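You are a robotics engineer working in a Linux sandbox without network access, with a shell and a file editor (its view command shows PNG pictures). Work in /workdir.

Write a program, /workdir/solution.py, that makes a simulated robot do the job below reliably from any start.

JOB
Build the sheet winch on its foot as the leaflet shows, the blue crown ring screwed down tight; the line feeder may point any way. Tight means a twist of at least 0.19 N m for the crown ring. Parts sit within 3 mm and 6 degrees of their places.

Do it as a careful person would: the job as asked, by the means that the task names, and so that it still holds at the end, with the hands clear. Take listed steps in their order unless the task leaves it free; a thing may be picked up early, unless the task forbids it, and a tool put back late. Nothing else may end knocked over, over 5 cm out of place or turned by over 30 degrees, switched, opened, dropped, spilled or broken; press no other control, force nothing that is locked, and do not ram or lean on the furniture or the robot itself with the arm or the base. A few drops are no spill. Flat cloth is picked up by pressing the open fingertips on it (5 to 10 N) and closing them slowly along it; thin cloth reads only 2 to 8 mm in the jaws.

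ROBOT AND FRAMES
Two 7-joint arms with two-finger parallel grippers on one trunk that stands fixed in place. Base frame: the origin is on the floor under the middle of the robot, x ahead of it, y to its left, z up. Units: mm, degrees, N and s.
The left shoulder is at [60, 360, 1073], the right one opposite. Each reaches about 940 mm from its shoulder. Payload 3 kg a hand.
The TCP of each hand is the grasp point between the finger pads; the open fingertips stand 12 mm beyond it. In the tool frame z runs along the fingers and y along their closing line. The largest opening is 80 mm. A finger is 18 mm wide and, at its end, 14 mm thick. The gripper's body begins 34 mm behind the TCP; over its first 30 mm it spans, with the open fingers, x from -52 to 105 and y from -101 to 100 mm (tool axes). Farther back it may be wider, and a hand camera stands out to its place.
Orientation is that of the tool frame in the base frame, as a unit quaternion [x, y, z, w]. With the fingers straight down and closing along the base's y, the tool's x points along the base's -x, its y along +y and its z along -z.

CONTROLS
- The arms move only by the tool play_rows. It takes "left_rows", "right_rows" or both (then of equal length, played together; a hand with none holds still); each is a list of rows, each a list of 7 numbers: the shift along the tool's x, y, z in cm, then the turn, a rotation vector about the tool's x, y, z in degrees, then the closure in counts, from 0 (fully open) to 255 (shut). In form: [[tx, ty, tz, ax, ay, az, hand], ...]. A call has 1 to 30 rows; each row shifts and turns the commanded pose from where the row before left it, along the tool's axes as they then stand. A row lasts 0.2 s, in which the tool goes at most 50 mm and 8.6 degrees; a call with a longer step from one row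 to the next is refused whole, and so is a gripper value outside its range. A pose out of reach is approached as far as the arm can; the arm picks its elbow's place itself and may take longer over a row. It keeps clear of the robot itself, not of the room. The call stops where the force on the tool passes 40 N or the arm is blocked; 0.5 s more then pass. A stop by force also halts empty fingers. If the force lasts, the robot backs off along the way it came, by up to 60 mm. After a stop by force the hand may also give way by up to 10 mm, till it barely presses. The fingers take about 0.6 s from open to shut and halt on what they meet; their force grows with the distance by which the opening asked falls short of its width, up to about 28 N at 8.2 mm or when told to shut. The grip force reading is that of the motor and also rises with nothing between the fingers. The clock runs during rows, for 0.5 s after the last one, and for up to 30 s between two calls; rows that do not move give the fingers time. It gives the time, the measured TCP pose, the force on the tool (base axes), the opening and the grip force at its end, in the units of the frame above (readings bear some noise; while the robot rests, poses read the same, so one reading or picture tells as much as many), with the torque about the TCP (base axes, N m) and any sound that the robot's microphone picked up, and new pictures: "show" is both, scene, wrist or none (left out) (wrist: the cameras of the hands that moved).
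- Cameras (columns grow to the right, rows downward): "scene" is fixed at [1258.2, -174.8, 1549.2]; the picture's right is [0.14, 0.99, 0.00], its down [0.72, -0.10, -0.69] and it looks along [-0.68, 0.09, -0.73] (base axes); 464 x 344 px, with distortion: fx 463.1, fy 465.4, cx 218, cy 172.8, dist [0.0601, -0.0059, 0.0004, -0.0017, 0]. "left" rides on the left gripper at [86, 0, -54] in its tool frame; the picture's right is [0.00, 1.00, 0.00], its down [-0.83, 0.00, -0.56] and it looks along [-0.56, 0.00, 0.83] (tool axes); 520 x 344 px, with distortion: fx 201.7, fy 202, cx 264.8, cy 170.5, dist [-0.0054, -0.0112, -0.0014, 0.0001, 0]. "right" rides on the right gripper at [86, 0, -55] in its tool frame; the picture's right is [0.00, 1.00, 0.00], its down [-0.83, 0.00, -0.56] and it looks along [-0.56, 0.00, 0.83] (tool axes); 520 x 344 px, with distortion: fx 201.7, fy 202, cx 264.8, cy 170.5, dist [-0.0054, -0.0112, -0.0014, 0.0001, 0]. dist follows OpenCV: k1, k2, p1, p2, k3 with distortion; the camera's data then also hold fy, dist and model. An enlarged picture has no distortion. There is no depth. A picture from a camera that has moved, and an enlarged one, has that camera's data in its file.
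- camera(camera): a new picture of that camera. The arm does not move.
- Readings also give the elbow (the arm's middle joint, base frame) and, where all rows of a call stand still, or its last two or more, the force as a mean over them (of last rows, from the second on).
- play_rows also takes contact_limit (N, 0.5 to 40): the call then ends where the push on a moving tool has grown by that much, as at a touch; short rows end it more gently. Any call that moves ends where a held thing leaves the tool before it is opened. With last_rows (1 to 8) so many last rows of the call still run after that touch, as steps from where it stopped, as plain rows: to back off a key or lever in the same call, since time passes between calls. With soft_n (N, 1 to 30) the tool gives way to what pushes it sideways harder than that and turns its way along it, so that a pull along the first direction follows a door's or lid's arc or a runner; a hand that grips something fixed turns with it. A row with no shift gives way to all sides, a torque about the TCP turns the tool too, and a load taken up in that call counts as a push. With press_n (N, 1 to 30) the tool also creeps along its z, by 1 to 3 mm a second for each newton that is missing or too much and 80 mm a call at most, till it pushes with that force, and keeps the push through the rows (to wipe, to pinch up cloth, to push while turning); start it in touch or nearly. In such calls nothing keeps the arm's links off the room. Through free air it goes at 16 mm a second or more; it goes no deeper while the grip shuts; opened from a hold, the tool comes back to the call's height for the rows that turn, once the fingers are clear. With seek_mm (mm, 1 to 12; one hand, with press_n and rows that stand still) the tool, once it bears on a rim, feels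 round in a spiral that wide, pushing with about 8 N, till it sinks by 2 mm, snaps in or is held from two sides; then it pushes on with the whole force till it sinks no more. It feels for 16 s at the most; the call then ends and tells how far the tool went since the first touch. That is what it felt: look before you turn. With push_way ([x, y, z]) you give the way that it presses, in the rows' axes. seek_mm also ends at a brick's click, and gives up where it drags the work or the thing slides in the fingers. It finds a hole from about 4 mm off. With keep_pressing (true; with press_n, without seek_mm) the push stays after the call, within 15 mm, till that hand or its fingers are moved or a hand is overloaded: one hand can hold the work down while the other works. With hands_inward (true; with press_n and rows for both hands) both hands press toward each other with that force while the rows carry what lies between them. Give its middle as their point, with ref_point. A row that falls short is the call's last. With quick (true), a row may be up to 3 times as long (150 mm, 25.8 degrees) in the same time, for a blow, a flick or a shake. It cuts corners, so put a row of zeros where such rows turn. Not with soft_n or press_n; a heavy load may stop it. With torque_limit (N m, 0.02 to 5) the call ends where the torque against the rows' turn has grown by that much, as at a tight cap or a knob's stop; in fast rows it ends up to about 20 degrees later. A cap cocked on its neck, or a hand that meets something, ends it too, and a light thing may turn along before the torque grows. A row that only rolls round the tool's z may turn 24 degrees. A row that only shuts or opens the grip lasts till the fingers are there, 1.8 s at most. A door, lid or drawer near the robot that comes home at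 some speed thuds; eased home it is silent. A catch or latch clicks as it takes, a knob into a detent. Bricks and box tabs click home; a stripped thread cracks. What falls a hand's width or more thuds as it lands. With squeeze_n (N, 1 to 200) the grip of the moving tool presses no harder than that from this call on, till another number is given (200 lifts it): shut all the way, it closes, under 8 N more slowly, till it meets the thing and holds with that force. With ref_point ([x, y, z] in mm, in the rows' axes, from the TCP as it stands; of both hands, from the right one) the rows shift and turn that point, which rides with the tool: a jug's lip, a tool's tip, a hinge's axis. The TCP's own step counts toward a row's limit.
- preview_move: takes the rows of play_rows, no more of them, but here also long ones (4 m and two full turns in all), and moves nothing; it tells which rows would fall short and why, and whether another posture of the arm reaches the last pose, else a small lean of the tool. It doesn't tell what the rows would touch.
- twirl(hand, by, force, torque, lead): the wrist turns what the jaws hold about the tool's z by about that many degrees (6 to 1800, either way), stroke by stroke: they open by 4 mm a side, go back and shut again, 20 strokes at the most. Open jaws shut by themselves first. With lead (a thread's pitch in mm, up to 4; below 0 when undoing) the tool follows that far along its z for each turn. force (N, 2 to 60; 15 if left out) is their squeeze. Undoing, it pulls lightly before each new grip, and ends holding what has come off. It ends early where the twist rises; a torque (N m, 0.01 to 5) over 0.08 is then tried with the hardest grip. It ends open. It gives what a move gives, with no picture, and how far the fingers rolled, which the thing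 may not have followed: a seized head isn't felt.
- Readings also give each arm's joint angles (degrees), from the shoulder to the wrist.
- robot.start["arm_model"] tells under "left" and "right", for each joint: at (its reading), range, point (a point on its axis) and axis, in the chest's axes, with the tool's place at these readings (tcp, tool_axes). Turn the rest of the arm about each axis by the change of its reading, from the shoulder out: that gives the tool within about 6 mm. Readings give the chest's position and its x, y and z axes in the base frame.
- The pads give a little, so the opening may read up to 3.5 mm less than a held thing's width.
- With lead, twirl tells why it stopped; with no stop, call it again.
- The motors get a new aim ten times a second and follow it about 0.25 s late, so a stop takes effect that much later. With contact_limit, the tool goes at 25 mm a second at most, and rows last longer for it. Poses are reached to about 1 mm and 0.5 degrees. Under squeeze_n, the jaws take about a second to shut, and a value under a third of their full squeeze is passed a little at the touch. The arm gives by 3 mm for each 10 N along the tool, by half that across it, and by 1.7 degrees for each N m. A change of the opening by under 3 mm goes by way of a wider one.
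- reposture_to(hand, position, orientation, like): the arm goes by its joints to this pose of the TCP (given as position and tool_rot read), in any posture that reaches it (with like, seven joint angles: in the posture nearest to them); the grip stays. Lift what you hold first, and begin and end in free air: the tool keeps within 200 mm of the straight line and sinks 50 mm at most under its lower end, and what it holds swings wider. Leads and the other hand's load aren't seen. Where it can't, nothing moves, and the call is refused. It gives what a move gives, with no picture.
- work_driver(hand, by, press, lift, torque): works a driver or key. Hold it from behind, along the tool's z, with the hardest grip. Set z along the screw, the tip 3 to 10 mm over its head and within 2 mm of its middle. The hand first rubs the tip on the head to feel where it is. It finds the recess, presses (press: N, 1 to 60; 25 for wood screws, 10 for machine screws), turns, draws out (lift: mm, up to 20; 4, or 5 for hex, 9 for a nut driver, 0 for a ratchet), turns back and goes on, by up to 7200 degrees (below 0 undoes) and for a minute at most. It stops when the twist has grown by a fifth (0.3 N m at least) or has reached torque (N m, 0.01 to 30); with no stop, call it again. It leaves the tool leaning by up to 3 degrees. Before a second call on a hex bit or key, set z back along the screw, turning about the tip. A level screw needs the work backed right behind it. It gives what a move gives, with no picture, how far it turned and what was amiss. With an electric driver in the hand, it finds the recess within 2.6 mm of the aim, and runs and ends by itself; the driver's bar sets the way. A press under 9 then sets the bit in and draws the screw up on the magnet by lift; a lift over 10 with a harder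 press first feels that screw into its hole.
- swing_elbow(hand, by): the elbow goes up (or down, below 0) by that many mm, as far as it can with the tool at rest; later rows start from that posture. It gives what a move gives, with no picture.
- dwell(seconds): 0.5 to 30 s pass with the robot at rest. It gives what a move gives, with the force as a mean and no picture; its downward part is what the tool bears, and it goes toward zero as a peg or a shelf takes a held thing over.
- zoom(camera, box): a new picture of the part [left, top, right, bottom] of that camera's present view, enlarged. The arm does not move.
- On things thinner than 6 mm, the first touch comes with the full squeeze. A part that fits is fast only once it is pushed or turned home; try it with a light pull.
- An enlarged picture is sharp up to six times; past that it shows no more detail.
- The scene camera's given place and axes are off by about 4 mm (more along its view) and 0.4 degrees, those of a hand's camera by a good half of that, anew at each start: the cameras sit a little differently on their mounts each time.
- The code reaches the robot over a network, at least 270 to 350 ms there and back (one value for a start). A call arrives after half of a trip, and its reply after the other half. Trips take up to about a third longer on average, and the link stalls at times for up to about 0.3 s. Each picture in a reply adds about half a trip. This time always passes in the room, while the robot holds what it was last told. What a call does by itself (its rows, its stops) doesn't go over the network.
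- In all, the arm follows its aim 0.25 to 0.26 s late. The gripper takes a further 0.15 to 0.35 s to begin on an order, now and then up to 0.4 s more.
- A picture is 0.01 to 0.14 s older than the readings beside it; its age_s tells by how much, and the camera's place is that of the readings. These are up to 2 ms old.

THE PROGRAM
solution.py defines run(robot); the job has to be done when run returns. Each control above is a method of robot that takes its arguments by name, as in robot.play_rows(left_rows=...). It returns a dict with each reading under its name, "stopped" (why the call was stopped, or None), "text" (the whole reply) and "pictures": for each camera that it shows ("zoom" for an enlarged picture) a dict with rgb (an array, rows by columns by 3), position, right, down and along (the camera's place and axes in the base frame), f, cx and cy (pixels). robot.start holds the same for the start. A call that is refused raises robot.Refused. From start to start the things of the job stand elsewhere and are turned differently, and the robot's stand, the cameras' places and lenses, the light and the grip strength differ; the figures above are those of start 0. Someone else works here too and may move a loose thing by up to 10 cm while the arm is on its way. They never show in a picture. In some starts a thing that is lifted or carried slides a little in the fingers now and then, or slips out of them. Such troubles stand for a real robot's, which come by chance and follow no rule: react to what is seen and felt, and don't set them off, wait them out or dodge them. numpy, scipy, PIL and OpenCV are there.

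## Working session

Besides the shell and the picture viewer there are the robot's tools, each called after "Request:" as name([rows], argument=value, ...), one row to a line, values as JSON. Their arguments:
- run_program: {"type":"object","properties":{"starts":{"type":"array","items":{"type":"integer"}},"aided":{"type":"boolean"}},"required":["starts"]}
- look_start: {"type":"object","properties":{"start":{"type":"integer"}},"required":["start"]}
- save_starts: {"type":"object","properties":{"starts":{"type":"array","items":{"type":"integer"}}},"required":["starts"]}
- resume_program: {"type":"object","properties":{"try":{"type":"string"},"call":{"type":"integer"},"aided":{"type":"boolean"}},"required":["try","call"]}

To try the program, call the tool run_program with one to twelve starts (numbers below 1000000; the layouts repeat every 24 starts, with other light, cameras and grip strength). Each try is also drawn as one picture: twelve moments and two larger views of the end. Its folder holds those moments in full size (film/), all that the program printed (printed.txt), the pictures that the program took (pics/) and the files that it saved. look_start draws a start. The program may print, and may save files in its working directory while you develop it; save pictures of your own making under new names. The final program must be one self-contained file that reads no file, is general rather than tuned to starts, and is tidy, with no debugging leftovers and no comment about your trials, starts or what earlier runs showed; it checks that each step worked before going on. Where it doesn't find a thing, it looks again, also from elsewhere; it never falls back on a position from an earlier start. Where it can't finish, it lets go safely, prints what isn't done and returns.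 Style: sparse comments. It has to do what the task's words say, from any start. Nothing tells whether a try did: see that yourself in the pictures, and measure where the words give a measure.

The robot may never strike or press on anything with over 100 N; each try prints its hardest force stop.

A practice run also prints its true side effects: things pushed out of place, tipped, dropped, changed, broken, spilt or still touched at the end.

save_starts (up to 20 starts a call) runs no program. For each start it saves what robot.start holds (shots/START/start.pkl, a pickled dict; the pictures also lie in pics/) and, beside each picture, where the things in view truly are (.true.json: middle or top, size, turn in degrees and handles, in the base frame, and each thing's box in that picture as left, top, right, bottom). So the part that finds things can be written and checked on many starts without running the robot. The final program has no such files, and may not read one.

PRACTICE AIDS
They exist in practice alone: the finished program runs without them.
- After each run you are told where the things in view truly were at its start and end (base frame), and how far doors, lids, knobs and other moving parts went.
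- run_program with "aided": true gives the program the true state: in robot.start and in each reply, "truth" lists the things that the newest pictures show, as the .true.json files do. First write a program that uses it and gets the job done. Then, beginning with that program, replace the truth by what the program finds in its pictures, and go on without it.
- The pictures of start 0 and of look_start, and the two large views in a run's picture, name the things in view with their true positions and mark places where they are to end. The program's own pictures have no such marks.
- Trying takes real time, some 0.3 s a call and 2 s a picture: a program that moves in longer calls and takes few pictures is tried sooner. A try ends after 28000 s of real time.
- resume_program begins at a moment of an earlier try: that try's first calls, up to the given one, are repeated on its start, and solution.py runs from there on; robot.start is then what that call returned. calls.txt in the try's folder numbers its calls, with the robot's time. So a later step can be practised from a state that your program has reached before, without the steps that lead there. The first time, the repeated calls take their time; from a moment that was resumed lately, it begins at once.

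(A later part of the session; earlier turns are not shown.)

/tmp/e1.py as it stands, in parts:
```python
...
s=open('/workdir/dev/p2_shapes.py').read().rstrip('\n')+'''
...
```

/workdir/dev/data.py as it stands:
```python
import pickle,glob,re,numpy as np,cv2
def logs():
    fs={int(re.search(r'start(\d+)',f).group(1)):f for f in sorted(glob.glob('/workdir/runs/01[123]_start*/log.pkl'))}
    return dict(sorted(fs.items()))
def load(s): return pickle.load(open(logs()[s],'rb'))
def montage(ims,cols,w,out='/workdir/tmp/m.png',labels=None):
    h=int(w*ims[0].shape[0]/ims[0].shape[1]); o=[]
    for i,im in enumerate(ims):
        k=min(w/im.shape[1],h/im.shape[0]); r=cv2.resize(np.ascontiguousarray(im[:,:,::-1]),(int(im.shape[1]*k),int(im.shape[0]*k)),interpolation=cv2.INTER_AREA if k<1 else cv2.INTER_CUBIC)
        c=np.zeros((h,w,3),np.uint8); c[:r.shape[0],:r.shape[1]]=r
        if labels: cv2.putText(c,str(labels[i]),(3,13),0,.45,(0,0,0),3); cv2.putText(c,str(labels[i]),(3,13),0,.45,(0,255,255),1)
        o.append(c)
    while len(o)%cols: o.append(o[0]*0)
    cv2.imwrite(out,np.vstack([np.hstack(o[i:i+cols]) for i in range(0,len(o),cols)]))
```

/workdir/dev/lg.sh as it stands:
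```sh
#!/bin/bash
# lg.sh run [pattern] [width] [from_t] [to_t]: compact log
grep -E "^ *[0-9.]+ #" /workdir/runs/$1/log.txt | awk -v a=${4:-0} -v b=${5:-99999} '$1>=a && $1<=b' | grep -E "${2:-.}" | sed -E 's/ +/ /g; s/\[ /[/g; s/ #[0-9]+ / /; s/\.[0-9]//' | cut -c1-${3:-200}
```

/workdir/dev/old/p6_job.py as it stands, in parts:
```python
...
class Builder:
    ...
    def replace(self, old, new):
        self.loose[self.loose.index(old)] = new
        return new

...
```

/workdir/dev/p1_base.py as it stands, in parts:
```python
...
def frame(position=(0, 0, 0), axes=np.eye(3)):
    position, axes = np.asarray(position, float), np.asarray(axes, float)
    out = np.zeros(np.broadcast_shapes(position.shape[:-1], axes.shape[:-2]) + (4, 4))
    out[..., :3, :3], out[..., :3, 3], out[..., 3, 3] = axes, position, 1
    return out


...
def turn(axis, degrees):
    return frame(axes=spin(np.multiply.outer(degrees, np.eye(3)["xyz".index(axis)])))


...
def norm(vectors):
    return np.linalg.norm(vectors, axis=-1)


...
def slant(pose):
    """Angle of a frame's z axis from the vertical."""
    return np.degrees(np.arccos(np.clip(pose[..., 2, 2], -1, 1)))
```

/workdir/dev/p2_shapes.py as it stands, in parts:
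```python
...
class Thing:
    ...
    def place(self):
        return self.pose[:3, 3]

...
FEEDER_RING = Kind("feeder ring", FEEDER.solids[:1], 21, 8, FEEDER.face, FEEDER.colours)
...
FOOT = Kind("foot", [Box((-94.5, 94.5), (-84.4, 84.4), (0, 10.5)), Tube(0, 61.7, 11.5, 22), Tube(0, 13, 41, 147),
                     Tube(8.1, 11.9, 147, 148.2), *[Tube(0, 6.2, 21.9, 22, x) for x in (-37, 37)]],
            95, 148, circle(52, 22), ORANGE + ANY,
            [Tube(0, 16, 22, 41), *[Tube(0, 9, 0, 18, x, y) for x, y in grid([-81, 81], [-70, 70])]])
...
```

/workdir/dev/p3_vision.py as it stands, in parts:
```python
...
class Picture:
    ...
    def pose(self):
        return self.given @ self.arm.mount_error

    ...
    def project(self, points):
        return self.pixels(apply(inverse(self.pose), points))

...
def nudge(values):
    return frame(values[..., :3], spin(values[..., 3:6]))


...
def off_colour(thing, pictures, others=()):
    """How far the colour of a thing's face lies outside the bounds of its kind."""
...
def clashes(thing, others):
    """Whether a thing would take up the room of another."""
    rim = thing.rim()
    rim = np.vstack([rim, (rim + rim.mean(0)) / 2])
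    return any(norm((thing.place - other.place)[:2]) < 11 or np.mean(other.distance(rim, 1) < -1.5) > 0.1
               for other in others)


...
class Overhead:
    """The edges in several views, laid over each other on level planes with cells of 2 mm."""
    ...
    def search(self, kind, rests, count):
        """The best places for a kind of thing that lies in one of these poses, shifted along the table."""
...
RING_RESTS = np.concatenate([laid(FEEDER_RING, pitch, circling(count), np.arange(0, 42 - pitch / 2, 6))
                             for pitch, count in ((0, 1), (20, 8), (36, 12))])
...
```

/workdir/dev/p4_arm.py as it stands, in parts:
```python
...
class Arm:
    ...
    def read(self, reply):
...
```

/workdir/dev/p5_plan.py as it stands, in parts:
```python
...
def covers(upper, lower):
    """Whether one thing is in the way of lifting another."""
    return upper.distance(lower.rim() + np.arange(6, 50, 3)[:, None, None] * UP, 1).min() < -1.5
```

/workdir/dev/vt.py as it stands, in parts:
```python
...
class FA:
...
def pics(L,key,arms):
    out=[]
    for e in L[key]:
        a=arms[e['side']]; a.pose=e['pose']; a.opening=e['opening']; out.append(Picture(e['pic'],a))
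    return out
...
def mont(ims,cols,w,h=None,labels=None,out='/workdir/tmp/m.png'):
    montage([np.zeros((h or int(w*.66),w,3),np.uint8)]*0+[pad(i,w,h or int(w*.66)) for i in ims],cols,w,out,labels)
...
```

```bash
cd /workdir; cat > dev/rl.py <<'EOF'
# loads pictures of a run: Run('021_start3').surveys() -> list of 16 Pictures each; .pics(a,b) by call number
exec(open('/workdir/dev/vt.py').read())
import json,os
class Run:
    def __init__(s,name):
        s.dir='/workdir/runs/%s/'%name; s.log=open(s.dir+'log.txt').read().split('\n'); s.arms={k:FA(k) for k in('right','left')}
        for l in s.log:
            m=re.search(r'cal (\w+) foot@\[(.*?)\].*?\[(.*?)\] \[(.*?)\]',l)
            if m:
                f=lambda i:np.array(m.group(i).split(),float); a=s.arms[m.group(1)]; a.mount_error=nudge(np.r_[f(3),f(4)/10]); a.foot=Thing(FOOT,frame(f(2))@turn('z',90.*(abs(f(2)[0]-750)<20)))
        s.foot=s.arms['right'].foot
        s.side={}; s.open={}
        for l in open(s.dir+'joints.txt'):
            w=l.split(); s.side[int(w[1][1:])]={'l':'left','r':'right'}[w[2]]
        s.zooms=sorted(int(f[:-10]) for f in os.listdir(s.dir+'pics') if f.endswith('zoom.json'))
    def pic(s,n,opening=80):
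        d=json.load(open(s.dir+'pics/%03d_zoom.json'%n)); d['rgb']=cv2.imread(s.dir+'pics/%03d_zoom.png'%n)[:,:,::-1].copy()
        a=s.arms[s.side[max(k for k in s.side if k<n)]]; a.opening=opening; p=Picture(d,a); p.n=n; return p
    def calls(s,pat): return [int(re.search(r'#(\d+)',l).group(1)) for l in s.log if re.search(pat,l)]
    def after(s,n,k): return [s.pic(z) for z in [z for z in s.zooms if z>n][:k]]
    def surveys(s,k=99): return [s.after(n,16) for n in s.calls('> survey')[:k]]
def crop(p,P,r=30,k=3):
    uv=p.project(np.array([P],float))[0]; sc=p.lens[0,0]/norm(p.pose[:3,3]-P); h=int(r*sc)
    return cv2.getRectSubPix(np.ascontiguousarray(p.rgb),(2*h,2*h),(float(uv[0]),float(uv[1])))
EOF
cat > dev/t22.py <<'EOF'
exec(open('/workdir/dev/rl.py').read())
ims=[]
for name,P,k in(('021_start3',(427,-85,745),1),('021_start6',(575,53,730),1),('021_start5',(721,-55,752),-1),('021_start15',(833,52,736),0)):
    r=Run(name); n=r.calls('> survey')[k]; S=r.after(n,16); row=[]; eyes=set()
    for p in S:
        if p.covers(np.array([P])+[[15,15,0],[-15,-15,0]]).all() and tuple(p.pose[:3,3].round()) not in eyes: row.append(crop(p,np.array(P,float),45)); eyes.add(tuple(p.pose[:3,3].round()))
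    ims+=(row+[row[0]*0]*4)[:4]
mont(ims,8,235,235)
EOF
python dev/t22.py
```

```text
(no output)
```

View /workdir/tmp/m.png

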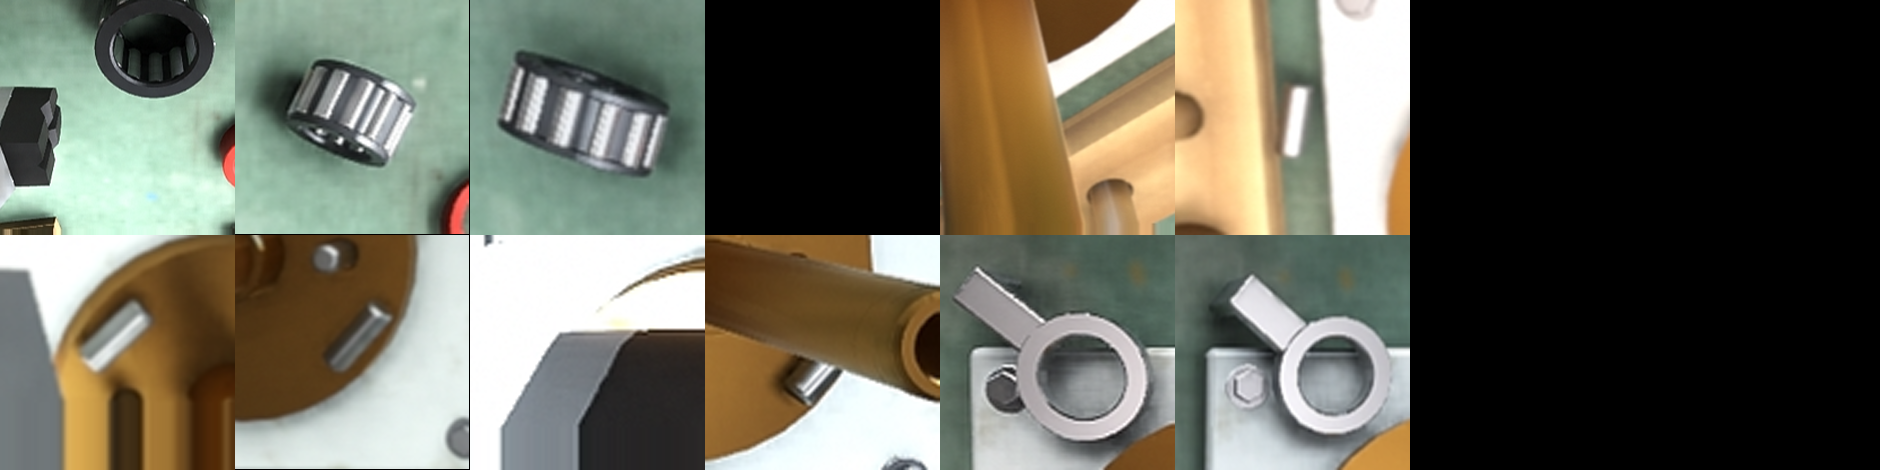

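```bash
cd /workdir; python - <<'EOF'
s=open('dev/rl.py').read()
s=s.replace('''        s.zooms=sorted(int(f[:-10]) for f in os.listdir(s.dir+'pics') if f.endswith('zoom.json'))''','''        files=sorted(int(f[:-10]) for f in os.listdir(s.dir+'pics') if f.endswith('zoom.json'))
        s.zooms=[int(l.split()[0]) for l in open(s.dir+'calls.txt') if l.split()[-1]=='zoom']; s.file=dict(zip(s.zooms,files)); s.nf=(len(files),len(s.zooms))''')
s=s.replace("%n)); d['rgb']","%s.file[n])); d['rgb']").replace("zoom.png'%n)","zoom.png'%s.file[n])")
open('dev/rl.py','w').write(s)
EOF
cat > dev/t22.py <<'EOF'
exec(open('/workdir/dev/rl.py').read())
r=Run('021_start15'); print(r.nf, r.calls('> survey'), r.zooms[:20], list(r.file.values())[:20]); S=r.surveys(1)[0]
O=Overhead(S,r.foot.place,540)
for i,g in enumerate(O.search(FEEDER_RING,RING_RESTS,40)):
    if i<6 or norm(g.place[:2]-[824,40])<15: print(i,g.place,slant(g.pose).round(),round(g.match,2),clashes(g,[r.foot]),round(off_colour(g,S,[r.foot]),2))
r=Run('021_start3'); print(r.nf, r.calls('> survey')); print([ (z,r.file[z]) for z in r.zooms if 170<z<195])
EOF
python dev/t22.py; grep -c REFUSED runs/021_start*/log.txt; grep REFUSED runs/021_start3/log.txt | head -3 | cut -c1-250
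```

```text
(294, 294) [1, 291, 337, 365, 416, 464, 510, 543, 584, 629] [4, 5, 6, 7, 9, 10, 11, 12, 15, 16, 17, 18, 20, 21, 22, 23, 25, 27, 29, 31] [5, 6, 7, 8, 11, 12, 13, 14, 18, 19, 20, 21, 24, 25, 26, 27, 30, 32, 35, 37]
0 [879.92 154.1  725.  ] 0.0 0.33 False 0.81
1 [823.9   34.75 732.15] 20.0 0.3 True 0.0
2 [ 580.85 -246.85  738.15] 20.0 0.28 False 0.85
3 [ 673.92 -257.9   743.  ] 0.0 0.27 False 0.0
4 [563.92 158.1  731.  ] 0.0 0.22 False 0.7
5 [713.9  126.75 738.15] 20.0 0.22 False 0.0
(347, 347) [1, 183, 275, 310, 354, 418, 451, 505, 575, 639, 691]
[(172, 202), (176, 206), (185, 216), (186, 217), (187, 218), (188, 219), (190, 221), (191, 222), (192, 223), (193, 225)]
runs/021_start15/log.txt:0
runs/021_start2/log.txt:0
runs/021_start3/log.txt:0
runs/021_start5/log.txt:0
runs/021_start6/log.txt:0
runs/021_start9/log.txt:0
```

```bash
cd /workdir; ls; ls dev; wc -l dev/p*.py
```

```text
dev
joints.txt
log.txt
pics
runs
shots
solution.py
start0
tmp
__pycache__
build.sh
collect.py
data.py
debug.py
debug_base.py
ed.py
lg.sh
lib0.py
lib1.py
mont.py
old
p1_base.py
p2_shapes.py
p3_vision.py
p4_arm.py
p5_plan.py
p6_job.py
rl.py
t1.py
t10.py
t11.py
t12.py
t13.py
t14.py
t15.py
t16.py
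t17.py
t18.py
t19.py
t2.py
t20.py
t20b.py
t21.py
t22.py
t23.py
t24.py
t25.py
t26.py
t3.py
t4.py
t5.py
t6.py
t7.py
t8.py
t9.py
vt.py
   74 dev/p1_base.py
  225 dev/p2_shapes.py
  324 dev/p3_vision.py
  176 dev/p4_arm.py
  206 dev/p5_plan.py
  462 dev/p6_job.py
 1467 total
```

```bash
cd /workdir; cat dev/p1_base.py dev/p2_shapes.py
```

```text
"""Builds the sheet winch on its foot, in the leaflet's order, and screws the crown ring tight."""
from dataclasses import dataclass, field
from functools import lru_cache, partial
from itertools import islice, product

import cv2
import numpy as np
from scipy.spatial.transform import Rotation

DOWN = np.diag([-1.0, 1.0, -1.0])
UP = np.array([0.0, 0.0, 1.0])


class Trouble(Exception):
    """A step did not work."""


# ---------------------------------------------------------------- frames

def frame(position=(0, 0, 0), axes=np.eye(3)):
    position, axes = np.asarray(position, float), np.asarray(axes, float)
    out = np.zeros(np.broadcast_shapes(position.shape[:-1], axes.shape[:-2]) + (4, 4))
    out[..., :3, :3], out[..., :3, 3], out[..., 3, 3] = axes, position, 1
    return out


def spin(vector):
    """Rotation matrices of rotation vectors in degrees."""
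    vector = np.asarray(vector, float)
    return Rotation.from_rotvec(vector.reshape(-1, 3), degrees=True).as_matrix().reshape(vector.shape + (3,))


def turn(axis, degrees):
    return frame(axes=spin(np.multiply.outer(degrees, np.eye(3)["xyz".index(axis)])))


def rotation_vector(axes):
    return Rotation.from_matrix(axes).as_rotvec(degrees=True)


def inverse(pose):
    return np.linalg.inv(pose)


def apply(pose, points):
    return points @ np.swapaxes(pose[..., :3, :3], -1, -2) + pose[..., None, :3, 3]


def shifted(pose, by):
    return frame(by) @ pose


def norm(vectors):
    return np.linalg.norm(vectors, axis=-1)


def unit(vectors):
    return vectors / np.maximum(norm(vectors), 1e-9)[..., None]


def grid(*axes):
    return np.stack(np.meshgrid(*axes, indexing="ij"), -1).reshape(-1, len(axes)).astype(float)


def tool_pose(position, angles):
    """Angles: yaw about the vertical, lean of the closing line, tilt about it (camera side up)."""
    angles = np.asarray(angles, float)
    axes = Rotation.from_euler("ZXY", angles.reshape(-1, 3) * [-1, 1, 1], degrees=True).as_matrix()
    return frame(position, DOWN @ axes.reshape(angles.shape + (3,)))


def slant(pose):
    """Angle of a frame's z axis from the vertical."""
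    return np.degrees(np.arccos(np.clip(pose[..., 2, 2], -1, 1)))


# ---------------------------------------------------------------- shapes

def beyond(*gaps):
    """Signed distance from a solid, given the gaps to its pairs of faces."""
    return np.sqrt(sum(np.maximum(gap, 0) ** 2 for gap in gaps)) + np.minimum(np.maximum.reduce(gaps), 0)


def circle(radius, z, x=0, y=0, count=25):
    angles = np.linspace(0, 2 * np.pi, count)
    return np.c_[x + radius * np.cos(angles), y + radius * np.sin(angles), np.full(count, z)]


def strokes(line, weight):
    """Rows of middle, direction and weight for the pieces of a polyline."""
    return np.c_[(line[1:] + line[:-1]) / 2, unit(np.diff(line, axis=0)), np.full(len(line) - 1, weight)]


def straight(start, end, weight):
    return strokes(np.linspace(start, end, int(np.clip(norm(end - start) / 3, 3, 24))), weight)


@dataclass
class Tube:
    inner: float
    outer: float
    low: float
    high: float
    x: float = 0
    y: float = 0
    bevel: float = 0

    def distance(self, points):
        radius = np.hypot(points[..., 0] - self.x, points[..., 1] - self.y)
        across = np.maximum(radius - self.outer, self.inner - radius) if self.inner else radius - self.outer
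        return beyond(across, np.maximum(self.low - points[..., 2], points[..., 2] - self.high))

    def edges(self, eye):
        near, far = (self.high, self.low) if eye[2] > self.low else (self.low, self.high)
        centre, out = np.array([self.x, self.y, 0]), []
        for radius in filter(None, (self.inner, self.outer)):
            count = int(np.clip(2.4 * radius, 25, 65))
            lip = radius - self.bevel * (radius == self.outer)
            out += [strokes(circle(lip, near, self.x, self.y, count), 1),
                    strokes(circle(radius, far, self.x, self.y, count), FAINT)]
        way = (eye - centre)[:2]
        if norm(way) > self.outer:
            for angle in np.arctan2(way[1], way[0]) + np.arccos(self.outer / norm(way)) * np.array([-1, 1]):
                side = centre + self.outer * np.array([np.cos(angle), np.sin(angle), 0])
                out.append(straight(side + near * UP, side + far * UP, FAINT))
        return np.vstack(out)


class Box:
    def __init__(self, xs, ys, zs, pose=np.eye(4)):
        spans = np.array([xs, ys, zs], float)
        self.half = np.ptp(spans, axis=1) / 2
        self.pose = pose @ frame(spans.mean(1))
        self.seen_from = {}

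    def distance(self, points):
        return beyond(*np.moveaxis(np.abs((points - self.pose[:3, 3]) @ self.pose[:3, :3]) - self.half, -1, 0))

    def edges(self, eye):
        up = np.sign((eye - self.pose[:3, 3]) @ self.pose[:3, 2] + self.half[2])
        if up not in self.seen_from:
            signs = grid([-1, 1], [-1, 1], [-1, 1])
            corners = apply(self.pose, signs * self.half)
            self.seen_from[up] = np.vstack([
                straight(corners[i], corners[j], 1 if signs[i, 2] == signs[j, 2] == up else FAINT)
                for i in range(8) for j in range(i) if np.sum(signs[i] != signs[j]) == 1])
        return self.seen_from[up]

    def balls(self, radius):
        """Rows of centre and radius for balls that fill the box."""
        spans = [np.linspace(-h, h, int(np.ceil(1.3 * h / radius)) + 1) for h in np.maximum(self.half - radius, 0)]
        centres = apply(self.pose, grid(*spans))
        return np.c_[centres, np.full(len(centres), radius)]


@dataclass(eq=False)
class Kind:
    """A shape, with z up from its underside.

    `colours` bounds the log ratios red/green, blue/green and own/surrounding brightness at the points `face`.
    `bulk` holds solids that are in the way but show no sure edges.
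    """
    name: str
    solids: list
    radius: float = 0
    height: float = 0
    face: np.ndarray = None
    colours: list = None
    bulk: list = field(default_factory=list)

    def distance(self, points):
        return np.minimum.reduce([solid.distance(points) for solid in self.solids + self.bulk])

    def edges(self, eye):
        return np.vstack([solid.edges(eye) for solid in self.solids])


@dataclass(eq=False)
class Thing:
    kind: Kind
    pose: np.ndarray
    match: float = 0

    @property
    def place(self):
        return self.pose[:3, 3]

    @property
    def lying(self):
        return abs(self.pose[2, 2]) < 0.6

    @property
    def centre(self):
        rim = self.rim()
        return (rim.max(0) + rim.min(0)) / 2

    def rim(self):
        """Points on all its edges."""
        return apply(self.pose, self.edges(self.place + 9000 * UP)[:, :3])

    def edges(self, eye):
        """Rows of middle, direction and weight, in its own frame."""
        edges = self.kind.edges(apply(inverse(self.pose), eye[None])[0])
        return np.c_[edges[:, :6], np.ones(len(edges))] if self.lying and self.kind in PARTS else edges

    def face(self):
        """Points where it shows its colour."""
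        if self.lying and self.kind in PARTS and self.kind is not FEEDER:
            axis = np.outer(np.linspace(0.15, 0.85, 12), self.kind.height * UP)
            return apply(self.pose, axis) + 0.6 * self.kind.radius * UP
        return apply(self.pose, self.kind.face)

    def distance(self, points, limit):
        """Signed distance of points, cut off at `limit`."""
        local = (points - self.place) @ self.pose[:3, :3]
        near = np.maximum(np.abs(local[..., 0]), np.abs(local[..., 1])) < self.kind.radius + limit
        near &= local[..., 2] < self.kind.height + limit
        out = np.full(near.shape, float(limit))
        if near.any():
            out[near] = np.minimum(self.kind.distance(local[near]), limit)
        return out


class Pads:
    """The edges of the finger pads that the hand's camera sees."""
    ENDS = np.array([[9, 1, 9, 9, 13, 9], [9, 9.3, -5, 9, 9.3, 8], [9, 14.1, -5, 9, 14.1, 8], [9, 1, -6, 9, 9, -6],
                     [-9, 1, -6, -9, 8, -6], [-8, 0, -6, 8, 0, -6], [-8, 8.2, -6, 8, 8.2, -6], [9, 0, -6, 9, 0, 1]])

    def __init__(self, opening):
        ends = self.ENDS.reshape(-1, 2, 3) + [0, opening / 2, 0]
        self.lines = np.vstack([strokes(np.linspace(*pair, 9) * [1, sign, 1], 1) for pair in ends for sign in (-1, 1)])

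    def edges(self, eye):
        return self.lines


def hand_boxes(opening):
    """Boxes of the gripper in the tool frame, each with the radius of its corners."""
    boxes = [(Box((-19, 19), (-101, 101), (-105, -34)), 13), (Box((-52, -19), (-17, 17), (-82, -45)), 8),
             (Box((79, 103), (-12, 12), (-80, -52)), 6), (Box((30, 80), (-6, 6), (-100, -70)), 6),
             (Box((-46, 46), (-46, 46), (-200, -106)), 30)]
    for sign in (-1, 1):
        for width, thickness, span, radius in ((9, 14, (-5, 12), 3), (10, 20, (-15, -3), 5), (11, 26, (-36, -13), 7)):
            boxes.append((Box((-width, width), sign * (opening / 2 + np.array([0, thickness])), span), radius))
    return boxes


TABLE = 725.0
FAINT = 0.3
GREY, ANY, ORANGE = [(-0.13, 0.12), (-0.14, 0.13)], [(-9, 9)], [(0.05, 0.55), (-1.1, -0.25)]
PIN = Kind("gear pin", [Tube(0, 5, 0.3, 27, bevel=0.6)], 5, 27, circle(2, 27), [(-0.08, 0.08), (-0.07, 0.1)] + ANY)
GEAR = Kind("gear", [Tube(5.4, 18.8, 0, 14.3), Tube(5.4, 6.3, 0, 14.3)], 19, 14, circle(11, 14), ORANGE + ANY)
THRUST = Kind("thrust ring", [Tube(13.4, 25, 0, 8)], 25, 8, circle(19, 8), GREY + [(0.15, 9)])
CAGE = Kind("roller cage", [Tube(14, 19.2, 0, 22)], 20, 22, circle(16.5, 22), GREY + [(-9, 0.1)])
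SPACER = Kind("bearing spacer", [Tube(13.5, 18.5, 0, 10)], 18.5, 10, circle(16, 10), [(0.5, 9)] + ANY + ANY)
DRUM = Kind("drum", [Tube(0, 62, 0, 27), Tube(20.3, 28.1, 44, 80)], 63, 80, circle(24, 80), GREY + ANY,
            [Tube(0, 50, 20, 35), Tube(0, 38, 20, 42)])
JAW = Kind("tailing jaw", [Tube(13.6, 38, 0, 18), Tube(13.6, 21.7, 18, 26.7)], 38, 27, circle(30, 18), GREY + [(-9, 0)])
FEEDER = Kind("line feeder", [Tube(13.5, 21, 0, 8), Box((20, 46.8), (-6.2, 6.2), (3, 8)),
                              Box((41.5, 46.8), (-6.2, 6.2), (-22, 3))], 47, 8, circle(17, 8), GREY + ANY)
FEEDER_RING = Kind("feeder ring", FEEDER.solids[:1], 21, 8, FEEDER.face, FEEDER.colours)
SHAFT = Kind("drive shaft", [Tube(0, 7, 0, 126), Tube(0, 10.2, 126, 140)], 10.5, 140, circle(8.5, 140), GREY + ANY)
CROWN = Kind("crown ring", [Tube(13.5, 23.1, 0, 18)], 24, 18, circle(18, 18), [(-9, -0.2), (0.1, 9)] + ANY)
PARTS = (DRUM, JAW, CROWN, SPACER, THRUST, GEAR, FEEDER, CAGE, SHAFT, PIN)
REVERSIBLE = (CROWN, SPACER, THRUST, GEAR, CAGE, PIN)
FOOT = Kind("foot", [Box((-94.5, 94.5), (-84.4, 84.4), (0, 10.5)), Tube(0, 61.7, 11.5, 22), Tube(0, 13, 41, 147),
                     Tube(8.1, 11.9, 147, 148.2), *[Tube(0, 6.2, 21.9, 22, x) for x in (-37, 37)]],
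            95, 148, circle(52, 22), ORANGE + ANY,
            [Tube(0, 16, 22, 41), *[Tube(0, 9, 0, 18, x, y) for x, y in grid([-81, 81], [-70, 70])]])
BLOCK = Kind("parts block", [Box((-110, 110), (-28, 28), (0, 19)), Tube(0, 20.8, 19, 40.5, 70.5), Tube(0, 11, 40.5, 46.5, 70.5),
                             *[Tube(0, 5.6, 18.9, 19, x) for x in (-85, -40)]], 110, 47, circle(20, 19, -15), ORANGE + ANY)
PUMP = Kind("pump housing", [Tube(0, 61.5, 0, 5), Tube(0, 34, 5, 21), Tube(7.7, 10.5, 21, 55.5)], 85, 56, circle(42, 5), GREY + ANY,
            [Tube(70, 84, 0, 22)])
LEAN = frame([0, -2, 1]) @ turn("x", 60.6)
LEAFLET = Kind("leaflet", [Box((-210, 210), (0, 300), (-3, 0), LEAN)], 900, 1500, apply(LEAN, grid(np.arange(-195, 200, 15), [20, 45], [0])),
               [(-0.05, 0.15), (-0.3, 0)] + ANY,
               [Box((-210, 800), (0, 300), (-100, -2), LEAN), Box((-900, 900), (240, 500), (0, 1500))])
# Heights of the bench, the foot's plate, the parts block and the foot's flange.
LEVELS = np.array([0, 10.5, 19, 22])


def overturn(kind):
    return frame(kind.height * UP) @ turn("x", 180.0)


def side_pitch(kind):
    return 88.5 if kind is SHAFT else 90


def standing(yaws=(0,)):
    return frame(TABLE * UP) @ turn("z", np.array(yaws, float))


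def laid(kind, pitch, yaws, lifts=(0,), spun=0):
    """Poses of a part that is spun about its axis, pitched and yawed, over the origin and `lifts` above the bench."""
    pose = turn("y", float(pitch)) @ turn("z", float(spun))
    rim = Thing(kind, pose).rim()
    pose = shifted(pose, -np.r_[(rim.max(0) + rim.min(0))[:2] / 2, rim[:, 2].min()])
    return np.array([frame((TABLE + lift) * UP) @ turn("z", yaw) @ pose for yaw, lift in grid(yaws, lifts)])
```

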